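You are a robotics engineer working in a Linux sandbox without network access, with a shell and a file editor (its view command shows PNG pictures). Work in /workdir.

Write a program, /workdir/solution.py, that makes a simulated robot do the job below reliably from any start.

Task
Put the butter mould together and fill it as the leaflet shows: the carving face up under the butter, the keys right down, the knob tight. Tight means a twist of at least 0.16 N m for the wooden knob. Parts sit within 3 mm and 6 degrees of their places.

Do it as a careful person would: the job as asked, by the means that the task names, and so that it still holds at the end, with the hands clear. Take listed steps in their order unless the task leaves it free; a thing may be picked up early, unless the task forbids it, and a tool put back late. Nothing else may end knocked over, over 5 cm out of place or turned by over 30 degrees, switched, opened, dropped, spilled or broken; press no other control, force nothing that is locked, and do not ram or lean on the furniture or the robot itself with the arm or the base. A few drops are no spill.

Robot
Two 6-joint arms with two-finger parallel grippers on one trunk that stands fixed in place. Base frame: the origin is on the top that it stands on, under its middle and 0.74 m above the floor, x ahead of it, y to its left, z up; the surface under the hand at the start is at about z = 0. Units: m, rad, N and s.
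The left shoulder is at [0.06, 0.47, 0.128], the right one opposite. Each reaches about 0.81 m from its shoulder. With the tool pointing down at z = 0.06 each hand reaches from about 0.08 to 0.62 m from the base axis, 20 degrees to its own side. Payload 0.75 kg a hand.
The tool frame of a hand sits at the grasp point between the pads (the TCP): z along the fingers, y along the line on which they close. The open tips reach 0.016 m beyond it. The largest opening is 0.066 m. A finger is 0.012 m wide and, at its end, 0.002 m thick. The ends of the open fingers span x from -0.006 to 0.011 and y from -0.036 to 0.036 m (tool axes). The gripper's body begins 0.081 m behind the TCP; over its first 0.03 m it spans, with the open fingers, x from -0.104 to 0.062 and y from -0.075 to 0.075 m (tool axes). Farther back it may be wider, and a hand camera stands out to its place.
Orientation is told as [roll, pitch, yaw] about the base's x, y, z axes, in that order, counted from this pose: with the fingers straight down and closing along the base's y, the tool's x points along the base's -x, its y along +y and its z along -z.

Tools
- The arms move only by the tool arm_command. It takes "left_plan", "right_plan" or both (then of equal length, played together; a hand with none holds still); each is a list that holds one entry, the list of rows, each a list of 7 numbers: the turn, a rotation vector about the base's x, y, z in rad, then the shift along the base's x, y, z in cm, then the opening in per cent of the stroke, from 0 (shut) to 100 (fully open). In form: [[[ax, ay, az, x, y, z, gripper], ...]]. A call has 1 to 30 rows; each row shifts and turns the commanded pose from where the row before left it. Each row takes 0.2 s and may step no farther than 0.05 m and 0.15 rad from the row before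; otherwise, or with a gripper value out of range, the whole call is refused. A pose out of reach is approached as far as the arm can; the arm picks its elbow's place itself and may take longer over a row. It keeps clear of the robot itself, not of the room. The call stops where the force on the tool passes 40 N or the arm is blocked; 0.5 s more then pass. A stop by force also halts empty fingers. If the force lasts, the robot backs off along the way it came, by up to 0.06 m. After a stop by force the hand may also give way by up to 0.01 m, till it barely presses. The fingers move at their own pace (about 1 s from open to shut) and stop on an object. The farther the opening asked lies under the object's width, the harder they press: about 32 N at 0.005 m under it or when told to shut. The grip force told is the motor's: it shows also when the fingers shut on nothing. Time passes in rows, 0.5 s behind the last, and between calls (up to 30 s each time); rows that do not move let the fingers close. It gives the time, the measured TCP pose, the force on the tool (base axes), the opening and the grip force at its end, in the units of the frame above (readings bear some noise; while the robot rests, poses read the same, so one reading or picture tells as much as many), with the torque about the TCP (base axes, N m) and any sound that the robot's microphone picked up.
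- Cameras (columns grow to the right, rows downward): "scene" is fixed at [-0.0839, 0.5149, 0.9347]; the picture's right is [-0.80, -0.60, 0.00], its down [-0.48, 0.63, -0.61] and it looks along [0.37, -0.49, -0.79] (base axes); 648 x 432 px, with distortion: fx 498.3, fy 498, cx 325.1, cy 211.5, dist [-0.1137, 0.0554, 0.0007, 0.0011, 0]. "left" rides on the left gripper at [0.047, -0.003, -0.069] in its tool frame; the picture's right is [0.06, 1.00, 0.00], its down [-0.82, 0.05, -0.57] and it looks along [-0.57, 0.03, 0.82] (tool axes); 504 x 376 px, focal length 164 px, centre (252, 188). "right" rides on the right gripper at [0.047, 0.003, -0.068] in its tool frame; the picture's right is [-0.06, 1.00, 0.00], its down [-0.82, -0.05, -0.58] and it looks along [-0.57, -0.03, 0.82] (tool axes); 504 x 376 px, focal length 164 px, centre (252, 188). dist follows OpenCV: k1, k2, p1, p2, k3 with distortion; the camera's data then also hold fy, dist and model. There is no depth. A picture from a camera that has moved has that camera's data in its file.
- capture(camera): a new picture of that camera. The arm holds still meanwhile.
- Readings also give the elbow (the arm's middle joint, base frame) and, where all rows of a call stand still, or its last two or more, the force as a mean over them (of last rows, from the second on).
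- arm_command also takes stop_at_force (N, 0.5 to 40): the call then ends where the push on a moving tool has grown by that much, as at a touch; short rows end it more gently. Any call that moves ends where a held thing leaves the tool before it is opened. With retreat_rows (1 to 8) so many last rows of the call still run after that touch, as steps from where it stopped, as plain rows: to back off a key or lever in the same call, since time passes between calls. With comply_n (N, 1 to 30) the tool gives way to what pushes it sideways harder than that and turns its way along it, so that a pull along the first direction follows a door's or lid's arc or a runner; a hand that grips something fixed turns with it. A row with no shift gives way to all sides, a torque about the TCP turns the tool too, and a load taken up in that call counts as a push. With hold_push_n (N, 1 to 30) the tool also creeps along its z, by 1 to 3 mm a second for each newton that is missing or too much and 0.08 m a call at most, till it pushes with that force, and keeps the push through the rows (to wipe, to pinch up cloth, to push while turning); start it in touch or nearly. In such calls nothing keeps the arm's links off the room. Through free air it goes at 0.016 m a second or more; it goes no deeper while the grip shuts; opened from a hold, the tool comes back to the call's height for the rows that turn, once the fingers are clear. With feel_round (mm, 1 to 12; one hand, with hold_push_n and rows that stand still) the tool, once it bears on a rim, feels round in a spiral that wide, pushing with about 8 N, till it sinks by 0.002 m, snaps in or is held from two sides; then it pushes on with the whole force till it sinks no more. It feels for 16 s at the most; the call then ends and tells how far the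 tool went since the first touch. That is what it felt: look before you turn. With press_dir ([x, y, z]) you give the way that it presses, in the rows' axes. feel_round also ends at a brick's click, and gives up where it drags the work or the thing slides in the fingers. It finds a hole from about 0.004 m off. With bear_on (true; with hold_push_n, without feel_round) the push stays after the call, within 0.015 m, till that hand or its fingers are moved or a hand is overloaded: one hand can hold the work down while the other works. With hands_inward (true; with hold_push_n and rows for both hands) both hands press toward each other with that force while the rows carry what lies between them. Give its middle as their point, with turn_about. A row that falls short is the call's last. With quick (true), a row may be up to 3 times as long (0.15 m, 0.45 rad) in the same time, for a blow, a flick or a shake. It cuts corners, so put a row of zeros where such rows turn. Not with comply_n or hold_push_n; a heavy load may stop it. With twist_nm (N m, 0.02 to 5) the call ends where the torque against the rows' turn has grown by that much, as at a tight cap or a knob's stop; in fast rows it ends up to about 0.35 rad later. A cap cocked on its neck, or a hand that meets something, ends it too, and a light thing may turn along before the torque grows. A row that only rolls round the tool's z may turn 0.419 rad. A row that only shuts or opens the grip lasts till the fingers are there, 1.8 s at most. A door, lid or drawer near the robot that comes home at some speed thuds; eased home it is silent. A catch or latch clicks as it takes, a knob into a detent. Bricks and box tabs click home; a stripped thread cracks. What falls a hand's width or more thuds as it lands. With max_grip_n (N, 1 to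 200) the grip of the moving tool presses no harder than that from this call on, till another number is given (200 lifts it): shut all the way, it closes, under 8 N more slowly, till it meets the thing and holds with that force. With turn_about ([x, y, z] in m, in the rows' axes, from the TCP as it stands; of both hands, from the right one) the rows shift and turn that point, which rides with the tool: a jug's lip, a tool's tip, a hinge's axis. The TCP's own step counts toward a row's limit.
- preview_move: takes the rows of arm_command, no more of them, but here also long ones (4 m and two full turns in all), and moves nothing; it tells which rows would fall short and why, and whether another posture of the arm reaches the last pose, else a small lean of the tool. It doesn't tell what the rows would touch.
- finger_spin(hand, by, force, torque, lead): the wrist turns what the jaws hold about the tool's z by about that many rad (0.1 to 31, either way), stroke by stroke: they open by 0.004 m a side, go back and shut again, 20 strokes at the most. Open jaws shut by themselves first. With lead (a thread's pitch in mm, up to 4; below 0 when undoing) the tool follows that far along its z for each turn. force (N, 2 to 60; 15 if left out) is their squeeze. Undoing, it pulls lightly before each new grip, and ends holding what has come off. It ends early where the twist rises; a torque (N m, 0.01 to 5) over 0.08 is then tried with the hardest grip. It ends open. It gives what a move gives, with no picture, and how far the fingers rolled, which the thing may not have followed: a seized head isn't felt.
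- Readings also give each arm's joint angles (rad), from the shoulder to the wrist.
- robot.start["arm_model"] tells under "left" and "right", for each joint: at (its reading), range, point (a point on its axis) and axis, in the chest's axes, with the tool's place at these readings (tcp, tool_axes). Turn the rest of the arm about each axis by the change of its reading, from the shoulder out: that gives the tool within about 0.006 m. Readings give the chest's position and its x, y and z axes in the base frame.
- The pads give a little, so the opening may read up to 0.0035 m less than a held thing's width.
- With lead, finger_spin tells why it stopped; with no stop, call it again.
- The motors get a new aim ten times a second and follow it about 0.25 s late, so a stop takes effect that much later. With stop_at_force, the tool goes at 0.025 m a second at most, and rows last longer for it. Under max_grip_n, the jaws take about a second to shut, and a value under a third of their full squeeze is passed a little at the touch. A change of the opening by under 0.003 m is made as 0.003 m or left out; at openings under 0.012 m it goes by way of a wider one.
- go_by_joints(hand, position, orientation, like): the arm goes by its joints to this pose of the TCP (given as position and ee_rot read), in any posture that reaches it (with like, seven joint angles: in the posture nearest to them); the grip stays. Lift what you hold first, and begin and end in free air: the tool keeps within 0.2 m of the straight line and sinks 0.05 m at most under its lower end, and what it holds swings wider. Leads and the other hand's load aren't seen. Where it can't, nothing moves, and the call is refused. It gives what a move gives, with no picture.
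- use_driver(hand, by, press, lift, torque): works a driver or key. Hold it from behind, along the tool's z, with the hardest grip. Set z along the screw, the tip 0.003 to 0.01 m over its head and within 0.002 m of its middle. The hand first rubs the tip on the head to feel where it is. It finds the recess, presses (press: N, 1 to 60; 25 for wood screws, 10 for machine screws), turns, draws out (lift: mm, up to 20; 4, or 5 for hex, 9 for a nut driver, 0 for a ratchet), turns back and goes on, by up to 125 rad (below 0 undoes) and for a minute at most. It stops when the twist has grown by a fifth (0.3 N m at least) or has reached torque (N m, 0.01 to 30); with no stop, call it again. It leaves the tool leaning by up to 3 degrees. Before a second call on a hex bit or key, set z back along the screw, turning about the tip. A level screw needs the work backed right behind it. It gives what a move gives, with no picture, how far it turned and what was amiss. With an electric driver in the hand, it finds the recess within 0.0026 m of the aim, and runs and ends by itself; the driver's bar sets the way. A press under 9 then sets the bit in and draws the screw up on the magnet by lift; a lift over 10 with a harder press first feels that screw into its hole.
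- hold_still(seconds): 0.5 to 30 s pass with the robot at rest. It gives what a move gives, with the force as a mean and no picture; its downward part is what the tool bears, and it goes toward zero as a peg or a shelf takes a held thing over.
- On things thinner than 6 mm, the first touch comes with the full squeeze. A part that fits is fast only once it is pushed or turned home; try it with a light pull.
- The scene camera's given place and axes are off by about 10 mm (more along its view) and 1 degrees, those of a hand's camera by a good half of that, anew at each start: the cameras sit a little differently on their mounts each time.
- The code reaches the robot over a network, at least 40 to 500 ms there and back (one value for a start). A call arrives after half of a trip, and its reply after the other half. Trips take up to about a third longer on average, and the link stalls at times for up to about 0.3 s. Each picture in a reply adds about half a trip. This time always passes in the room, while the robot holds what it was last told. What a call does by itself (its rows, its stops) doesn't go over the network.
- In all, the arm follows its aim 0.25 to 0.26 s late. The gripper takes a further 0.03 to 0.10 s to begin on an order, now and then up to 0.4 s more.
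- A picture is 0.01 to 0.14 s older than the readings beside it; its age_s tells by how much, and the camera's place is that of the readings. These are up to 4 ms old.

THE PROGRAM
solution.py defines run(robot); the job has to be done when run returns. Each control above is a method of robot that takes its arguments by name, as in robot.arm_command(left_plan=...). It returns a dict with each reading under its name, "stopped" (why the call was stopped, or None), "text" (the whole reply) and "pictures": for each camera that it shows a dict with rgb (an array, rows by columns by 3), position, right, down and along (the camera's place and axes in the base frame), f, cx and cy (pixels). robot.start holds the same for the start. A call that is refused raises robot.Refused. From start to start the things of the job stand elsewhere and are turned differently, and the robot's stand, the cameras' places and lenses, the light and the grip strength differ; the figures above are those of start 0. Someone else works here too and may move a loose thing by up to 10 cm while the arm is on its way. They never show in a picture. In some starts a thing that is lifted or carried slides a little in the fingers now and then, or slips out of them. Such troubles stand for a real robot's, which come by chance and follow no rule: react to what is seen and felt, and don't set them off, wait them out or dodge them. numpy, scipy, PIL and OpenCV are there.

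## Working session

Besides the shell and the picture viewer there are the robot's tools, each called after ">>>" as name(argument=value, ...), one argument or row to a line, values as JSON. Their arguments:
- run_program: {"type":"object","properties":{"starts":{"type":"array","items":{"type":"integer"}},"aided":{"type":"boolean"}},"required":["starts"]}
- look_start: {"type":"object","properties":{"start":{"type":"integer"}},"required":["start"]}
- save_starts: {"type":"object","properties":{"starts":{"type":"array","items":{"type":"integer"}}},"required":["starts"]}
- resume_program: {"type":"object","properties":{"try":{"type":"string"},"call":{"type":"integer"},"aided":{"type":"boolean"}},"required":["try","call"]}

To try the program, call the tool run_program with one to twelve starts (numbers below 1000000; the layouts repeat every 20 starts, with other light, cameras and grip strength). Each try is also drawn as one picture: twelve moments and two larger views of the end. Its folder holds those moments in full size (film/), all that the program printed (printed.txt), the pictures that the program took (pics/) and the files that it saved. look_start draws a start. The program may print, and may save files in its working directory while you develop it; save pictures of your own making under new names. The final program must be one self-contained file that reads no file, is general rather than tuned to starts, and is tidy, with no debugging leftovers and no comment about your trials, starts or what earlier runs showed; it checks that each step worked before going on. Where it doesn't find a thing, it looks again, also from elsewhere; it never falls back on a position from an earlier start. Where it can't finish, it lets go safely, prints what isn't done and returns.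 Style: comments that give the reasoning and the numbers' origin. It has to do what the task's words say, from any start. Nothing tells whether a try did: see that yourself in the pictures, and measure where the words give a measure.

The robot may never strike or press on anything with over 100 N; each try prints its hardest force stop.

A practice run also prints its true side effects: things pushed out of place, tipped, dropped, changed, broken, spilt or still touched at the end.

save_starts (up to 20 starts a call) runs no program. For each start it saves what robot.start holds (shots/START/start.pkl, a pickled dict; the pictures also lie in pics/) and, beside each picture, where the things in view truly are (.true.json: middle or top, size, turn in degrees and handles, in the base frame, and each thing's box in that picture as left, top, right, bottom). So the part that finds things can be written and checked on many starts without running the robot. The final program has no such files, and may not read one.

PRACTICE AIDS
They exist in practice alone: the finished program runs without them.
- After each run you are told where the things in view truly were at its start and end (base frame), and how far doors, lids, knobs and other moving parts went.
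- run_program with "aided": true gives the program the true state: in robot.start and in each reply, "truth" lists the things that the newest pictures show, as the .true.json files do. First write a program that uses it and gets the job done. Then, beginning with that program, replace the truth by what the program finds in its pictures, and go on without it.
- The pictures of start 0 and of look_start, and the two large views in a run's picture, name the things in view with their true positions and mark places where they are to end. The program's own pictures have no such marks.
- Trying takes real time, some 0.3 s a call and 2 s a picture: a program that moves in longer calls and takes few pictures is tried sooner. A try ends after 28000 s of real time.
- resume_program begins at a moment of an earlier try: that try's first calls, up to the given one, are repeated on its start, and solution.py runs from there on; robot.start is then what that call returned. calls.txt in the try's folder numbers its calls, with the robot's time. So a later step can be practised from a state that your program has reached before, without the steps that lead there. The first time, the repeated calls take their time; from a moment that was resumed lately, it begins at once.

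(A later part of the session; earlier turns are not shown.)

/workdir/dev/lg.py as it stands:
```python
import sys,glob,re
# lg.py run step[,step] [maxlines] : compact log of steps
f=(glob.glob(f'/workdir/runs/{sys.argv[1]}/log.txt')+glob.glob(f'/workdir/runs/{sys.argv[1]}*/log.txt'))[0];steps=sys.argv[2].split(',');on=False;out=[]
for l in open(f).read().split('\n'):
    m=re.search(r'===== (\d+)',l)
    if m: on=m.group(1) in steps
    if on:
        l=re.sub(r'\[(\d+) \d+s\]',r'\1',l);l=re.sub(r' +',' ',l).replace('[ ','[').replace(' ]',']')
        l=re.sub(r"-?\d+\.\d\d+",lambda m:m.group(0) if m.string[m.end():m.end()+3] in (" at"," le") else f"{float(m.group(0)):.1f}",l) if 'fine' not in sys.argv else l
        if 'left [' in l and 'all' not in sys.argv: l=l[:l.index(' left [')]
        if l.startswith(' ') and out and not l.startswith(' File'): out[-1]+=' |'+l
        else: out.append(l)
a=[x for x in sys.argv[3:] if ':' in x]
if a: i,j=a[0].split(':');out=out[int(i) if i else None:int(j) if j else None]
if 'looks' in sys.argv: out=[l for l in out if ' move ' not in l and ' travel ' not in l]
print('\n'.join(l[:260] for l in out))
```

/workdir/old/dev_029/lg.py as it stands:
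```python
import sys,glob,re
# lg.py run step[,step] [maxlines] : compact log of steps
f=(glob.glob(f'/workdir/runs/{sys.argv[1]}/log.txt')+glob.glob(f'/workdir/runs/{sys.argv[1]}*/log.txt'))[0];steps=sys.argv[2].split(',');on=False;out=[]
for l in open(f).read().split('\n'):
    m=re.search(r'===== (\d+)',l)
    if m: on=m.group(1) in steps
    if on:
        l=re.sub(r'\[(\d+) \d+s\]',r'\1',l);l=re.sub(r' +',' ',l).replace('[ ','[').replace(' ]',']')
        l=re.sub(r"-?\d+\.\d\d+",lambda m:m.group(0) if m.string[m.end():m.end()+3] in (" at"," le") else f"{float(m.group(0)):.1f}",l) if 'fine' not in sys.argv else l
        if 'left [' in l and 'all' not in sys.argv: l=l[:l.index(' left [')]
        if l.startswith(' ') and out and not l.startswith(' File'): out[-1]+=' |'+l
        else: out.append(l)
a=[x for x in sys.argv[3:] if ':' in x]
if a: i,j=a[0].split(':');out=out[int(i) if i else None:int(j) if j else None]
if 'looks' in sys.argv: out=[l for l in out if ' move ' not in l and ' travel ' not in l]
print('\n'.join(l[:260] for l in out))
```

```bash
cd /workdir && export OMP_NUM_THREADS=1 OPENBLAS_NUM_THREADS=1 && python3 dev/lk.py 035_start36 15 | cut -c1-220 | head -80; ls; wc -l dev/g_*.py
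```

```text
517 ===== 15 knob
517 plan left knob inf None None
517 plan left knob inf None None
517 plan right knob 0 0 z [0 0 -1] x [0 1 0]
519 travel r off [-1.5 2.3 -1] [0.3 0 -0.1] q2 1.3 tw 0 w 52.1
520 true wooden [472 -210 27] -90 0;
520 look#0 0.79 | knob 0.76 at [137.4 -276.2 -13.9] [-0.2 -0.5 -6.3]
521 move r off [-0.7 1.7 -0.8] [0.1 0 -0.1] q2 1.4 tw 0 w 52.1
522 look#1 0.79 | knob 0.79 at [137.6 -276.1 -13.9] [-0.2 -0.5 -6.3]
523 move r off [-0.1 1.9 -0.6] [0.2 -0.3 0.1] q2 1.4 tw 0 w 52.1
524 grip 0 -> 34.3 28.8
525 move r off [-1.4 -0.7 -3.9] [-0.2 0.3 -0.1] q2 1.4 tw 0 w 34.3
526 true wooden [470 -211 57] -90 0;
526 look#2 0.77 | 0.79 tips [-0.2 4.6 21.4] [0.2 -0.2 0.1]
527 travel r off [-1 8.6 111.9] [11.2 -1.9 0.1] q2 0.9 tw 0 w 34.3
528 true wooden [196 69 159] -38 11;
528 look#3 0.73 | 0.61 tips [-0.2 4.6 21.4] [0.2 -0.2 0.1] | mould 0.70 at [0 0 0] | now [-136.6 7.4 118.8] [9.8 -7.1 45.3]
529 b [2.3 -0.3 0.8] tr [0 0 0]
530 true wooden [196 65 45] -39 1;
530 look#4 0.69 | 0.66 tips [-0.2 4.5 21.4] [0.2 -0.2 0.1] | mould 0.71 at [-0.1 -0.3 0.2] | now [-137.7 0.4 5.2] [0.1 0.2 44.8]
531 b [1.7 -1.5 0.8] tr [0 0 0]
532 true wooden [197 65 25] -39 0;
532 look#5 0.67 | 0.55 tips [-0.2 4.5 21.4] [0.2 -0.2 0.1] | mould 0.70 at [0.5 -0.7 0.1] | now [-136.9 0.6 -14.6] [0.4 -0.2 44.6]
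533 b [1.8 -0.5 -0.7] tr [0 0 0]
534 b [1.7 -1.3 -1.1] tr [0 0 0]
535 b [0.3 -2.4 -2.2] tr [0 0 0]
536 true wooden [198 66 17] -38 0;
536 look#6 0.64 | 0.54 tips [-0.2 4.5 20.9] [0.2 -0.2 0.1]
537 relax r [0.2 0.9 0.3]
538 grip 52 -> 52.4 0.1
539 move r off [-0.5 -0.6 -4] [-0.4 0.1 -0.1] q2 0.9 tw 0 w 52.4
540 look#7 0.70 | knob 0.53 at [-136.2 2.2 -22.2] [0.7 -0.6 45.2]
540 plan left knob 0 0 z [0 0 -1] x [0 1 0]
542 travel r off [-0.4 1.9 -0.4] [-0.1 0 -0.1] q2 2.2 tw 0 w 52.4
544 travel l off [1 -2.6 2] [-0.9 -0.4 0.2] q2 1.6 tw 0 w 51
545 look#8 0.77 | knob 0.61 at [-137 2.1 -23.2] [0.8 -0.6 45.3]
546 move l off [0.3 -0.5 -0.6] [-0.3 -0.3 0.3] q2 1.6 tw 0 w 51
547 look#9 0.73 | knob 0.61 at [-136 2.1 -22.4] [0.8 -0.6 45.4]
548 move l off [-0.2 -0.5 -0.5] [-0.3 0.1 0.1] q2 1.7 tw 0 w 51
549 grip 0 -> 34.3 28.8
550 move l off [-1 0.5 -1.5] [0.3 0.1 0.1] q2 1.6 tw 0 w 34.3
551 true wooden [197 66 50] -38 0;
551 look#10 0.75 | 0.64 tips [0.1 3.2 21.2] [-0.1 0.3 0.1]
553 travel l off [-1.2 -1.2 0.1] [0 0 -0.5] q2 1 tw 0 w 34.3
554 true carved [335 65 28] -90 0; wooden [334 63 161] 94 1;
554 look#11 0.79 | 0.67 tips [-0.1 -3 21.4] [0.1 -0.3 0] | mould 0.83 at [0.3 -0.2 0.2] | now [0.1 -1.7 122.1] [0.3 -0.1 -2.7]
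555 b [1 0.9 1.9] tr [0 0 0]
556 true wooden [334 64 140] 94 1;
556 look#12 0.82 | 0.69 tips [-0.1 -2.9 21.4] [0.1 -0.3 0] | mould 0.83 at [0.2 -0.5 0.3] | now [-0.6 -0.5 101.5] [0 -0.2 -2.7]
557 b [0.9 1.1 0.1] tr [0 0 0]
558 b [0.8 1.1 0] tr [0 0 0]
559 b [0.5 1.3 -0.9] tr [0 0 0]
560 b [0.2 1.9 -1.9] tr [0 0 0]
561 b [0.2 1.9 -3.7] tr [0 0 0]
562 true presser [335 66 91] -90 0; wooden [336 61 130] 95 1;
562 look#13 0.82 | 0.64 tips [-0.1 -2.9 21.4] [0.1 -0.3 0] | mould 0.83 at [0.5 -0.2 0.1] | now [1.8 -4 91.8] [-0.5 -0.4 -2.4]
562 thread False [0.8 0.9 0.8 0.8 0.9 0.8]
562 forced False
563 b [1 1.3 1.8] tr [0 0 0]
564 b [1 0.7 3.1] tr [0 0 0]
565 b [0.5 0.6 0.6] tr [0.6 0.4 0]
566 b [-0.3 0.5 -0.5] tr [0.9 0.7 0]
567 b [-0.6 0.6 -1] tr [0.9 0.7 0]
568 b [-0.2 0.8 -0.7] tr [0.9 0.7 0]
569 b [-0.8 0.9 -1.8] tr [0.9 0.7 0]
570 true wooden [336 65 128] 95 0;
570 look#14 0.80 | 0.60 tips [-0.1 -2.9 21.4] [0.1 -0.3 0] | mould 0.84 at [0.7 -0.9 0.1] | now [0.8 0 89] [-0.5 -0.6 -2.4]
572 move l off [0.1 -0.4 0.5] [0 0 0.5] q2 1.1 tw 0.1 w 34.3
573 move l off [-0.3 -0.4 -0.7] [0.1 0.2 -0.2] q2 1.1 tw 0 w 34.3
574 true butter [333 64 53] 90 0; presser [336 64 100] -91 0; wooden [336 64 133] 157 0;
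574 look#15 0.79 | 0.66 tips [0 -2.9 21.3] [0.1 -0.3 0]
574 wide presser 0.00 to 0.81 at [-0.3 -0.4 5 0.6 2.9 -1.4]
575 move l off [0.3 -0.7 0] [-0.3 0 -0.1] q2 1.2 tw 0 w 34.3
575 thread True [0.6 0.7 0.8 0.8 0.7 0.8]
575 entered [0.9 0.7 0]
576 grip 52 -> 52.4 0
578 move l off [0.3 0.2 1] [-0.1 0 -0.2] q2 1.1 tw 0 w 52.4
579 true presser [336 64 94] -90 0; wooden [336 64 127] 157 0;
579 look#16 0.80 | mould 0.84 at [0.9 -1 0]
580 move l off [-0.3 0.3 -0.1] [-0.1 -0.1 -0.2] q2 1.1 tw 0 w 52.4
all.txt
dev
old
pics
runs
shots
solution.py
start0
  377 dev/g_bench.py
  120 dev/g_geom.py
  258 dev/g_hand.py
  582 dev/g_job.py
   68 dev/g_models.py
  164 dev/g_shape.py
  229 dev/g_vision.py
 1798 total
```

```bash
cd /workdir && cat dev/g_job.py
```

```text
# ---------------------------------------------------------------- handling the parts

class Grasp:
    """How a part is taken, across its x: the width there and the fingertips' height on it (mm).

    view gives a cost for the camera's pose in the part's frame; along lists places along the part's y,
    turns the turns (degrees) after which the part looks the same.
    """

    def __init__(self, width, height, opening, view=None, along=(0,), turns=(0, 180), force=200, tip=TIP):
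        self.width, self.height, self.opening = width * MM, height * MM, opening * MM
        self.view, self.along, self.turns, self.force, self.tip = view, along, turns, force, tip

    def pose(self, flip, tilt, along=0):
        R = rot(X * tilt) @ rot(Z * flip * np.pi / 2) @ DOWN
        return pose(Y * along * MM + Z * self.height - R @ self.tip, R)


def from_aside(camera):
    """From 55 mm to one side, the camera sees past a part to its foot."""
    return max(55 - abs(camera[1, 3]) / MM, 0) / 10


def with_an_end(camera):
    """Only an end shows where a side board is along its length; the picture spans 49 degrees up and down."""
    ends = apply(inv(camera), np.array([[0, -90, 62], [0, 90, 62]]) * MM)
    return max(np.arctan2(-ends[:, 1], ends[:, 2]).max() / DEG - 43, 0)


GRASPS = {END_BOARD: Grasp(56, 56, 66, from_aside),
          BLOCK: Grasp(54.6, 4, 66),
          SIDE_BOARD: Grasp(12, 45, 30, with_an_end, along=(-30, -20, -10, 10, 20, 30)),
          KEY: Grasp(19, 59, 36, from_aside, turns=[0]),
          BUTTER: Grasp(52, 26, 66, from_aside, force=4.5),  # it dents from about 7 N on
          PRESSER: Grasp(22, 20, 40, from_aside),
          KNOB: Grasp(36, 22, 52, turns=range(0, 360, 30), tip=TIP * Z)}
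TILTS = range(-45, 46, 5)
STANDOFF = 0.06
AWKWARD = 8  # a plan's cost; the usual ones are under 5
ORIGIN = np.zeros(3)


def back(T, distance):
    """The tool's pose T, drawn back along the fingers."""
    return T @ pose(-distance * Z)


def lifted(T, height):
    return shifted(T, height * MM * Z)


class Worker(Bench):
    """Takes parts and leads them into their places. Its goals are poses in the plinth's frame.

    The arm is soft, about 1.2 N for each mm by which it is held back, and the plinth slides at 3 to 4 N.
    Its force readings are far coarser than that, so a touch is told by how far the arm lags.
    """

    def __init__(self, robot):
        super().__init__(robot)
        self.trim = ORIGIN  # makes up for the way the arm misses its aim at present
        self.sources = {}  # where each part was taken from
        self.reviewed = True

    @property
    def held(self):
        return self.on_plinth(self.hand.load)

    # ------------------------------------------------------------ choosing a grasp

    def strain(self, hand, poses, opening, body):
        """A cost for going through these poses of the tool: infinite if one is out of reach or not clear."""
        cost, q = 0.0, None
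        for T in poses:
            q = hand.solve(T, q)
            if q is None or min(q[2], q[4]) < 0.25:
                return np.inf
            # A nearly straight elbow makes the arm imprecise, and the wrist should keep off its stops.
            spare = (hand.chain.range[:, 1] - np.abs(q))[[3, 5]].min()
            cost = max(cost, 20 * (0.75 - q[2]), 10 * (0.3 - spare))
        room = min(self.room(hand, T, opening, [*self.others(body), self.leaflet, TRUNK]) for T in poses)
        return cost + max(8 - room / MM, 0) / 3 if room > 0 else np.inf

    def best_route(self, hand, body, G, routes):
        """The cost of the route that is easiest with the grasp G, and that route."""
        def cost(route):
            poses = [self.plinth.T @ T @ G for T in route]
            return self.strain(hand, [*poses, back(poses[-1], 0.03)], GRASPS[body.shape].width + 8 * MM, body)
        return min(((cost(route), route) for route in routes), key=first)

    def plan(self, hand, body, routes, tilts):
        """The best (cost, turn of the part's own axes, grasp) for taking it along one of the routes."""
        grasp, best, options = GRASPS[body.shape], (np.inf, None, None), []
        for flip, tilt, along in itertools.product((-1, 1), tilts, grasp.along):
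            G = grasp.pose(flip, tilt * DEG, along)
            options.append(((tilt / 30) ** 2 + abs(along) / 30 + (grasp.view(G @ hand.mount) if grasp.view else 0), G))

        def taking(T):
            return self.strain(hand, [T, back(T, STANDOFF), lifted(T, 40)], grasp.opening, body)

        for cost, G in sorted(options, key=first):
            if cost < best[0]:
                here, turn = min((taking(body.T @ pose(yaw=t * DEG) @ G), t * DEG) for t in grasp.turns)
                if cost + here < best[0]:
                    best = min(best, (cost + here + self.best_route(hand, body, G, routes)[0], turn, G), key=first)
        return best

    def choose(self, shape, routes, hands, tilts):
        """The best plan for a part of this shape, with its hand and part. The first hand is preferred."""
        for hand in self.hands:
            if hand.load and hand.load.shape is shape:
                cost = self.best_route(hand, hand.load, hand.grasp, routes)[0]
                return cost if hand in hands else np.inf, 0.0, hand.grasp, hand, hand.load
        loose = [b for b in self.bodies if b.shape is shape and b.seat is None]
        loose = [b for b in loose if b.carrier] or loose  # one that lies on the mould is in the way
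        best = np.inf, None, None, None, None
        for hand in hands:
            if not hand.load and best[0] > AWKWARD:
                best = min(best, *[(*self.plan(hand, b, routes, tilts), hand, b) for b in loose], key=first)
        return best

    # ------------------------------------------------------------ taking

    def fetch(self, shape, routes, hands, tilts=TILTS, direct=False):
        """Has one of the hands take a part of this shape, unless it holds one. Returns the best route.

        If that is awkward, the part is first stood on the free table in front of the plinth, which both
        hands reach with ease. Keys and side boards would not stand safely there.
        """
        cost, turn, G, hand, body = self.choose(shape, routes, hands, tilts)
        if cost > AWKWARD and not direct and shape not in (KEY, SIDE_BOARD):
            spots = [place(x, y, -22, yaw * DEG)
                     for x in (-135, -165) for y in (0, -40, 40) for yaw in range(0, 360, 45)]
            spots = [T for T in spots if all(clearance(Body(shape, self.plinth.T @ T), b) > 10 * MM
                                             for b in self.bodies if b.carrier not in self.hands)]
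            self.set_down(self.fetch(shape, [[lifted(T, 40), T] for T in spots], self.hands, direct=True)[-1])
            return self.fetch(shape, routes, hands, tilts, direct=True)
        if hand is None:
            self.put_back()
            raise Trouble(f"there is no way to take the {NAMES[shape]}")
        if not hand.load:
            body.T = body.T @ pose(yaw=turn)
            self.pick(hand, body, G)
        self.use(hand)
        return self.best_route(hand, body, hand.grasp, routes)[1]

    def pick(self, hand, body, G):
        grasp = GRASPS[body.shape]
        self.use(hand)
        hand.opening = grasp.opening
        hand.sync()
        hand.travel(back(body.T @ G, STANDOFF), self.ceiling)
        self.check_loose(hand, body, spread([2, 2, 0.7], [0.5, 0.5, 2]))
        hand.move(back(body.T @ G, 0.025))
        self.check_loose(hand, body, spread([1, 1, 0.5], [0.3, 0.3, 1]))
        hand.move(body.T @ G, pace=0.005)
        if norm(gap(hand.T, body.T @ G)[:3]) > 7 * MM:
            raise Trouble(f"the fingers do not get round the {body.name}")
        self.sources.setdefault(body, body.T)
        hand.take(body, grasp.force)
        # The pads give, so the opening reads up to 3.5 mm less than the width.
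        if not -4.5 * MM < hand.width - grasp.width < 2.5 * MM:
            self.lose(hand.hand_off())
            raise Trouble(f"the fingers have not closed well on the {body.name}")
        body.score = 0.75
        self.lift()
        if body.shape is KEY:  # it shows better against the tray than against its dark holder
            hand.travel(shifted(hand.T, 0.04 * self.plinth.T[:3, 0]), self.ceiling, sink=False)
        self.look(hand)

    def lift(self):
        """Takes the load out of whatever it stands in."""
        hand, (x, y, z) = self.hand, self.held[:3, 3] / MM
        self.trim, hand.load.grounded, hand.load.fresh = ORIGIN, False, True
        if hand.load.shape is SIDE_BOARD and abs(x) < 75 and abs(y) < 30 and z < 50:
            self.bring(shifted(self.held, (np.sign(x) * 80 - x) * MM * X))  # off the tenons
        if hand.load.corners[:, 2].min() < self.ceiling and hand.solve(lifted(hand.T, 35), hand.q) is not None:
            hand.move(lifted(hand.T, 35), pace=0.006)

    # ------------------------------------------------------------ leading in

    def bring(self, *poses, pace=0.004, point=ORIGIN):
        """Moves the load through these poses. Returns by how many mm its point falls short of the last."""
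        self.hand.move(*[self.plinth.T @ shifted(T, self.trim) @ self.hand.grasp for T in poses], pace=pace)
        return (apply(poses[-1], point) - apply(self.held, point)) / MM

    def hover(self, where):
        """Carries the load over and comes down to the pose where(), checking on the way."""
        hand, self.trim = self.hand, ORIGIN
        hand.travel(self.plinth.T @ lifted(where(), 20) @ hand.grasp, self.ceiling, sink=False)
        self.watch(hand)
        for height in (20, 0):
            if (self.held - where())[2, 3] / MM > height * 1.7:
                self.bring(lifted(where(), height), pace=0.006)
                self.watch(hand)

    def feed(self, at, way, depths, point=ORIGIN, give=3.0):
        """Leads the load along way to at(depth), depth by depth, till it lags by give (mm) or rides up."""
        for depth in depths:
            miss = self.bring(at(depth), pace=0.0025, point=point)
            if miss @ way > give or miss[2] < -give - 1:
                break

    def enter(self, at, way, across, point=ORIGIN, needed=2.0, proof=lambda: True):
        """Pecks at an opening till the load's point is seen to be so many mm in, and proof() agrees.

        at(depth) gives the load's pose that deep in the opening, which it enters along way. Openings
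        leave 0.5 to 1 mm to each side, and arm and pictures are each good to about 0.5 mm. So the steps
        of the run-up trim the aim, and later pecks try beside it, along the axes in across.
        """
        spots = sorted(itertools.product(range(-3, 4), repeat=len(across)), key=norm)[:13]
        for spot in [spots[0], *spots]:
            aside = 0.9 * MM * np.dot(spot, across)
            self.bring(shifted(at(-7), aside))
            for depth in (-4.5, -2):
                miss = self.bring(shifted(at(depth), aside), pace=0.0025, point=point)
                if self.hand.load.grounded:  # it is aimed too low on purpose
                    miss[2] = min(miss[2] + 2, 0)
                self.trim = np.clip(self.trim + 0.6 * (miss - (miss @ way) * way) * MM, -4 * MM, 4 * MM)
            self.feed(lambda d: shifted(at(d), aside), way, np.arange(0.5, needed + 4, 1.75), point)
            self.watch(self.hand)
            if (apply(self.held, point) - apply(at(0), point)) @ way > needed * MM and proof():
                self.trim = self.trim + aside
                return
            # Straight back first: moving aside while it touches would make it pivot.
            self.hand.move(shifted(self.hand.T, self.plinth.T[:3, :3] @ way * -6 * MM), pace=0.004)
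        raise Trouble(f"the {self.hand.load.name} does not go in")

    def settle(self, T, press, slack):
        """Lowers the load to T and aims press mm farther. It must get to within slack mm, and drops the rest."""
        height = (self.held - T)[2, 3] / MM
        depths = np.linspace(-height, press, int(abs(height + press) / 4) + 2)[1:]
        self.feed(lambda depth: lifted(T, -depth), -Z, depths, give=max(press + 2, 4))
        self.watch(self.hand)
        if (self.held - T)[2, 3] > slack * MM:
            raise Trouble(f"the {self.hand.load.name} does not go right down")

    # ------------------------------------------------------------ letting go

    def release(self, seat, play=10 * MM):
        hand = self.hand
        hand.relax()
        body = hand.hand_off(self.plinth)
        body.seat = body.local = seat
        hand.grip(hand.width + play)
        hand.move(back(hand.T, 0.035))
        self.review([self.watch(hand)], body)

    def movable(self, body):
        """Whether a seated part could be knocked out of its place, since the next part does not hold it yet."""
        lock = {END_BOARD: SIDE_BOARD, BLOCK: SIDE_BOARD, SIDE_BOARD: KEY, PRESSER: KNOB}.get(body.shape)
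        return lock is not None and all(clearance(body, other) > 3 * MM for other in self.seated(lock))

    def review(self, views=(), newest=None):
        """Checks the newest part of the mould and the movable ones, from more sides if one looks doubtful."""
        hand = max(self.hands, key=lambda h: (not h.load, h is self.hand))
        views = [*views, *self.inspect(hand)]
        parts = [b for b in self.seated() if b is newest or self.movable(b)]
        doubtful = [b for b in parts if accord(views, [b], self.others(b)) < MATCH]
        if doubtful:
            views += self.inspect(hand, (-90, 90))
        for body in parts:
            if body is newest or body in doubtful:
                self.confirm(views, body)
        self.reviewed = True

    def set_down(self, T):
        """Stands the load at T, off the mould."""
        hand = self.hand
        self.hover(lambda: lifted(T, 8))
        self.feed(lambda depth: lifted(T, -depth), -Z, (-4, 0, 3))
        self.look(hand)
        hand.relax()
        body = hand.hand_off()
        hand.grip(GRASPS[body.shape].opening)
        hand.move(back(hand.T, 0.045))
        self.check_loose(hand, body, spread([1, 1, 0.5], [0.3, 0.3, 1]))

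    def put_back(self):
        """Returns whatever the hands hold to where it was taken from."""
        for hand in sorted(self.hands, key=lambda h: h is not self.hand):
            if hand.load:
                self.use(hand)
                self.set_down(inv(self.plinth.T) @ self.sources[hand.load])

    def recover(self):
        """Gets the hand clear after a step has failed, and finds out whether it still has its load."""
        hand, self.reviewed = self.hand, not self.seated()
        if hand.load:
            try:
                hand.grip(0)
            except Trouble:
                self.lose(hand.hand_off())
        if hand.load:
            self.lift()
        else:
            hand.grip(max(hand.width + 10 * MM, hand.opening))
            if apply(hand.T, TIP)[2] < self.ceiling and hand.solve(back(hand.T, 0.035), hand.q) is not None:
                hand.move(back(hand.T, 0.035))
        hand.sync()


# ---------------------------------------------------------------- the leaflet's steps

PITCH = 1.25  # mm, of the stud's thread: the knob sinks 1.05 mm in a stroke of 5.3 rad
TURN = 5.2  # a stroke, with the last joint's zero in its middle; that joint's stops are at 3.05
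UPRIGHT = GRASPS[KNOB].pose(1, 0)
RIM = 62  # mm, the mould's height above the plinth


class Job(Worker):
    def __init__(self, robot):
        super().__init__(robot)
        self.steps = [*[(END_BOARD, place(0, end * SLOT_Y, -8), self.set_end_board) for end in (-1, 1)],
                      (BLOCK, place(0, 0, 0), self.lay_block),
                      *[(SIDE_BOARD, place(side * 34, 0, 0), self.slide_side_board) for side in (1, -1)],
                      *[(KEY, place(side * 49.5, end * SLOT_Y, 8, np.arccos(side)), self.drive_key)
                        for end in (1, -1) for side in (1, -1)],
                      (BUTTER, place(0, 0, 12), self.put_butter),
                      (PRESSER, place(0, 0, 50), self.lay_presser),
                      (KNOB, place(0, 0, 82), self.screw_knob)]
        self.stud = None  # the knob's pose at the foot of the stud, turned as when a stroke begins

    def due(self):
        return [step for step in self.steps if all(body.seat is not step[1] for body in self.bodies)]

    def advance(self):
        """Does the next thing that is due. Tells whether there was one."""
        if not self.mapped:
            self.survey()
        elif self.lost:
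            self.search(self.lost[0])
        elif not self.reviewed:
            self.review()
        elif self.due():
            _, seat, step = self.due()[0]
            step(seat)
        else:
            return False
        return True

    def set_end_board(self, seat):
        self.fetch(END_BOARD, [[lifted(seat, 25), seat]], self.hands)
        self.hover(lambda: lifted(seat, 17))
        self.enter(lambda depth: lifted(seat, 8 - depth), -Z, [X, Y])
        self.settle(seat, 3, 3)
        self.release(seat)

    def lay_block(self, seat):
        """Tilted, the block has 4 mm to spare between the end boards; most goes to the end that passes a rim."""
        def tilted(angle, height, toward_low_end=0):
            middle = place(0, -np.sign(angle) * toward_low_end, height + 49.4 * abs(np.sin(angle * DEG)) + 6)
            return middle @ pose(R=rot(X * angle * DEG)) @ pose(-6 * MM * Z)

        routes = [[tilted(a, 68, -3), tilted(a, 31, 1), tilted(a, 4, 0.7), tilted(a / 2, 3), seat] for a in (-22, 22)]
        route = self.fetch(BLOCK, routes, self.hands)
        self.hover(lambda: route[0])
        for T in route[1:4]:
            if norm(self.bring(T, pace=0.005)) > 5:
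                raise Trouble("the carved block does not pass between the end boards")
            self.watch(self.hand)
        self.bring(lifted(seat, 2.5))
        self.settle(seat, 1, 4)
        self.release(seat)

    def slide_side_board(self, seat):
        """Led in askew, the board takes one tenon first; that end board then yields as it seeks the other.

        It is kept lightly pressed onto the plinth: if it rides 1 mm high, it prises up the end boards.
        """
        side, low = np.sign(seat[0, 3]), -1.5
        way = -side * X
        self.fetch(SIDE_BOARD, [[place(side * 82, 0, 30), place(side * 82, 0, 0), seat]], self.hands)
        hand = self.hand
        camera = seat @ hand.grasp @ hand.mount
        ends = sorted(self.seated(END_BOARD), key=lambda b: abs((b.seat - camera)[1, 3]))
        mortises = [end.seat[1, 3] * Y for end in ends]

        def facing(lead, depths, height=low):
            """The board's pose so many mm onto each tenon, and in line with the lead one."""
            tips = [apply(self.on_plinth(end), np.array([side * 64, 0, 40]) * MM) + depth * MM * way
                    for end, depth in zip(ends, depths)]
            yaw = -(tips[0] - tips[1])[0] / (mortises[0] - mortises[1])[1]
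            return place(*tips[lead][:2] / MM, height, yaw) @ pose(-6 * MM * way - mortises[lead])

        self.hover(lambda: facing(0, (-8, -16), 8))
        self.ground(facing(0, (-8, -16)))
        self.enter(lambda depth: facing(0, (depth, depth - 8)), way, [Y], mortises[0])
        self.enter(lambda depth: facing(1, (7.5 + depth / 3, depth)), way, [Y], mortises[1])
        self.trim = self.trim * X
        hand.grip(0, max_grip_n=10)  # in a light grip the board stays level by itself
        for attempt in range(5):
            self.ground(self.held)
            depth = (self.held - seat)[:3, 3] @ way / MM
            depths = np.linspace(depth, 2, int(abs(depth) / 3) + 2)[1:]
            self.feed(lambda d: lifted(shifted(seat, d * MM * way), low), way, depths, give=3)
            self.watch(hand)
            if (seat - self.held)[:3, 3] @ way < (1 + 0.3 * attempt) * MM:
                return self.release(seat)
            # Let go for a moment, the boards drop back from wherever they have jammed.
            slid = apply(hand.grasp, TIP)[2] - GRASPS[SIDE_BOARD].height
            hand.relax()
            board = hand.hand_off(self.plinth)
            hand.grip(hand.width + 8 * MM)
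            hand.move(shifted(hand.T, -slid * Z))
            hand.take(board, 10)
        raise Trouble("the side board does not slide home")

    def ground(self, T):
        """Presses the load onto the plinth at T: it turns level in the fingers, and its height is known."""
        def flat(T, height):
            return place(*T[:2, 3] / MM, height, yaw_of(T))

        self.bring(flat(T, -4))
        self.hand.load.T, self.hand.load.grounded = self.plinth.T @ flat(self.held, 0), True
        self.watch(self.hand)

    def drive_key(self, seat):
        """The key's flat side goes to the board; its tapered end lets it start 1 mm farther out."""
        self.fetch(KEY, [[lifted(seat, 45) @ pose(5 * MM * X), seat]], self.hands[::-1])
        board = min(self.seated(END_BOARD), key=lambda b: abs((b.seat - seat)[1, 3]))

        def in_slot(depth):
            slot = np.array([np.sign(seat[0, 3]) * 50.5, 0, 50 - depth]) * MM
            return pose(apply(self.on_plinth(board), slot), seat[:3, :3])

        self.hover(lambda: in_slot(-9) @ pose(4 * MM * X))
        # Seen end on, the key's depth is uncertain by 3 mm. It rubs in its slot, so it gets about 8 N.
        self.enter(in_slot, -Z, [Y], needed=4.5)
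        self.settle(in_slot(34), 7, 6)
        self.release(seat)

    def lead_into_mould(self, shape, half, wall, T):
        """Puts one end of a part in, clear of the wall, then moves it up to that wall and lowers the other.

        half is half its length, wall how far out that end is aimed (mm; the wall is at 50), T its goal.
        """
        def tipped(end, y, z, angle):
            return place(0, end * y, z) @ pose(R=rot(-end * angle * DEG * X)) @ pose(-end * half * MM * Y)

        routes = {end: [tipped(end, 44, RIM + 25, 8), tipped(end, 44, RIM - 6, 8), T] for end in (-1, 1)}
        end = 1 if self.fetch(shape, list(routes.values()), self.hands[::-1]) is routes[1] else -1
        self.hover(lambda: tipped(end, 44, RIM + 9, 8))
        self.enter(lambda depth: tipped(end, 44, RIM - depth, 8), -Z, [X], end * half * MM * Y)
        self.bring(tipped(end, wall, RIM - 6, 8), tipped(end, wall, RIM - 8, 0), pace=0.002)
        self.watch(self.hand)
        if apply(self.held, np.outer([-half, half], MM * Y))[:, 2].max() > place(0, 0, RIM - 3)[2, 3]:
            raise Trouble(f"an end of the {NAMES[shape]} has caught on the rim")

    def put_butter(self, seat):
        """There is no room for the fingers in the mould, so the butter slides down the last 29 mm alone."""
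        low = lifted(seat, 29)
        self.lead_into_mould(BUTTER, 48, 50.5, low)
        self.settle(low, 0, 7)
        self.release(seat, 6 * MM)

    def lay_presser(self, seat):
        self.lead_into_mould(PRESSER, 49, 51.5, seat)
        self.settle(seat, 1.5, 4)
        self.release(seat)

    def on_stud(self, height, turn=0.0):
        """The knob's pose so many mm above its seat, after this much of a stroke."""
        return lifted(self.stud, height - PITCH * turn / (2 * np.pi)) @ pose(yaw=-turn)

    def around(self, height, turn=0.0):
        return self.plinth.T @ self.on_stud(height, turn) @ UPRIGHT

    def stroke(self, height, *turns):
        self.hand.move(*[self.around(height, turn) for turn in np.linspace(*turns, 5)[1:]], pace=0.014)

    def screw_knob(self, seat):
        """The wrist turns the knob, so a hand must stand upright over the stud: the nearer one."""
        hand = max(self.hands, key=lambda h: h.sign * self.plinth.T[1, 3])
        knob, grasp = next(b for b in self.bodies if b.shape is KNOB), GRASPS[KNOB]
        routes = [[lifted(seat, z) @ pose(yaw=yaw * DEG) for z in (28, 8)] for yaw in range(0, 360, 30)]
        above = self.best_route(hand, knob, UPRIGHT, routes)[1][0]
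        yaw = yaw_of(above) + TURN / 2 - hand.sign * hand.reach(self.plinth.T @ above @ UPRIGHT)[5]
        # The presser has 1 mm of play; a fit beyond that has taken the mould's rim for its edge.
        aside = np.clip(self.on_plinth(self.seated(PRESSER)[0])[:3, 3] * [1, 1, 0], -MM, MM)
        self.stud = shifted(seat, aside) @ pose(yaw=yaw)
        if knob.seat is None:
            self.fetch(KNOB, routes, [hand], [0])
            # The knob is round, so it may count as turned any way in the fingers.
            knob.local = knob.local @ pose(yaw=-yaw_of(UPRIGHT @ knob.local))
            self.hover(lambda: self.on_stud(21))
            # The stud is 11.3 mm long, and the knob slides down to 7 mm before the thread takes.
            self.enter(lambda depth: self.on_stud(11.3 - depth), -Z, [X, Y], needed=2.0, proof=self.takes_thread)
            hand.hand_off(self.plinth)
            knob.seat = knob.local = self.on_stud(7, TURN)
            hand.grip(grasp.opening)
            self.stroke(6, TURN, 0)
        else:
            self.use(hand)
            hand.opening = grasp.opening
            hand.travel(self.around(40), self.ceiling)
        for _ in range(12):
            self.watch(hand)
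            height = (knob.local - seat)[2, 3] / MM
            hand.move(self.around(height))
            # A light grip slips at about 0.15 N m, should the knob get to its seat early.
            hand.grip(0, max_grip_n=12 if height > 1.5 else 30)
            if hand.width < grasp.width - 5 * MM:
                self.lose(knob)
                raise Trouble("the knob is not on the stud")
            if height > 1.5:
                self.stroke(height - 0.5, 0, TURN)
            elif self.tighten(height - 0.5):
                knob.seat = knob.local = seat
                hand.grip(grasp.opening)
                hand.move(back(hand.T, 0.035))
                return self.review([self.watch(hand)], knob)
            knob.seat = knob.local = self.on_stud(max(height, 1), TURN)
            hand.grip(grasp.opening)
            self.stroke(height - 1, TURN, 0)
        raise Trouble("the knob does not get tight")

    def takes_thread(self):
        """Gives the held knob a stroke and a light pull: if the thread has taken, the presser comes up too.

        The butter gives by 3 mm under a light push, so a knob on the stud's top is almost as low as one on it.
        """
        hand, presser = self.hand, self.seated(PRESSER)[0]
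        if norm((self.held - self.stud)[:2, 3]) > 3 * MM:
            return False
        height = 6.5 + (hand.grasp - UPRIGHT)[2, 3] / MM
        self.stroke(height, 0, TURN)
        hand.move(self.around(height + 7.5, TURN), pace=0.003)  # the presser's 12 mm plate stays in the mould
        view, rise = self.look(hand, [presser]), (self.held - self.on_stud(7, TURN))[2, 3]
        probe = Body(PRESSER, presser.T)
        best_fit(probe, spread([0.6, 0.6, 5], 1), [view], [probe], 3, self.others(presser), [shifted(probe.T, rise * Z)])
        if (probe.T - presser.T)[2, 3] > max(rise / 2, 2 * MM):
            hand.move(self.around(height, TURN), pace=0.003)
            return True
        self.stroke(height + 7.5, TURN, -0.3)
        return False

    def tighten(self, height):
        """Turns the knob step by step through one stroke, and tells whether it has got tight.

        On its seat the knob takes 0.7 N m more for each rad. The reading includes 0.04 N m of friction
        in the wrist and has as much noise, so three readings must show 0.26 N m on average.
        """
        turn, twists = 0.0, [0.0] * 3
        while turn < TURN - 0.2:
            turn += 0.2 if twists[-1] < 0.12 else 0.04
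            self.hand.move(self.around(height, turn), pace=0.005)
            twists.append(self.hand.twist)
            # A weak grip may slip sooner, and a little less is still tight.
            if np.mean(twists[-3:]) > 0.26 or (len(twists) > 15 and np.mean(twists[-15:]) > 0.21):
                return True
        return False

    def leave(self):
        """Puts back whatever is still held, and takes both hands away."""
        with contextlib.suppress(Trouble):
            self.put_back()
        for hand in sorted(self.hands, key=lambda h: h is not self.hand):
            with contextlib.suppress(Trouble):
                self.park(hand)


def run(robot):
    job = Job(robot)
    # Each new try begins with backing off and looking; so many leave room for slips and moved parts.
    for tries in range(20):
        try:
            if tries:
                job.recover()
            while job.advance():
                pass
            break
        except Trouble as trouble:
            print(f"Trouble: {trouble}.")
    else:
        with contextlib.suppress(Trouble):
            job.recover()
    job.leave()
    missing = [NAMES[shape] for shape, _, _ in job.due()]
    print(f"Not done: {', '.join(missing)}." if missing else "The mould is together and filled, and the knob is tight.")
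```

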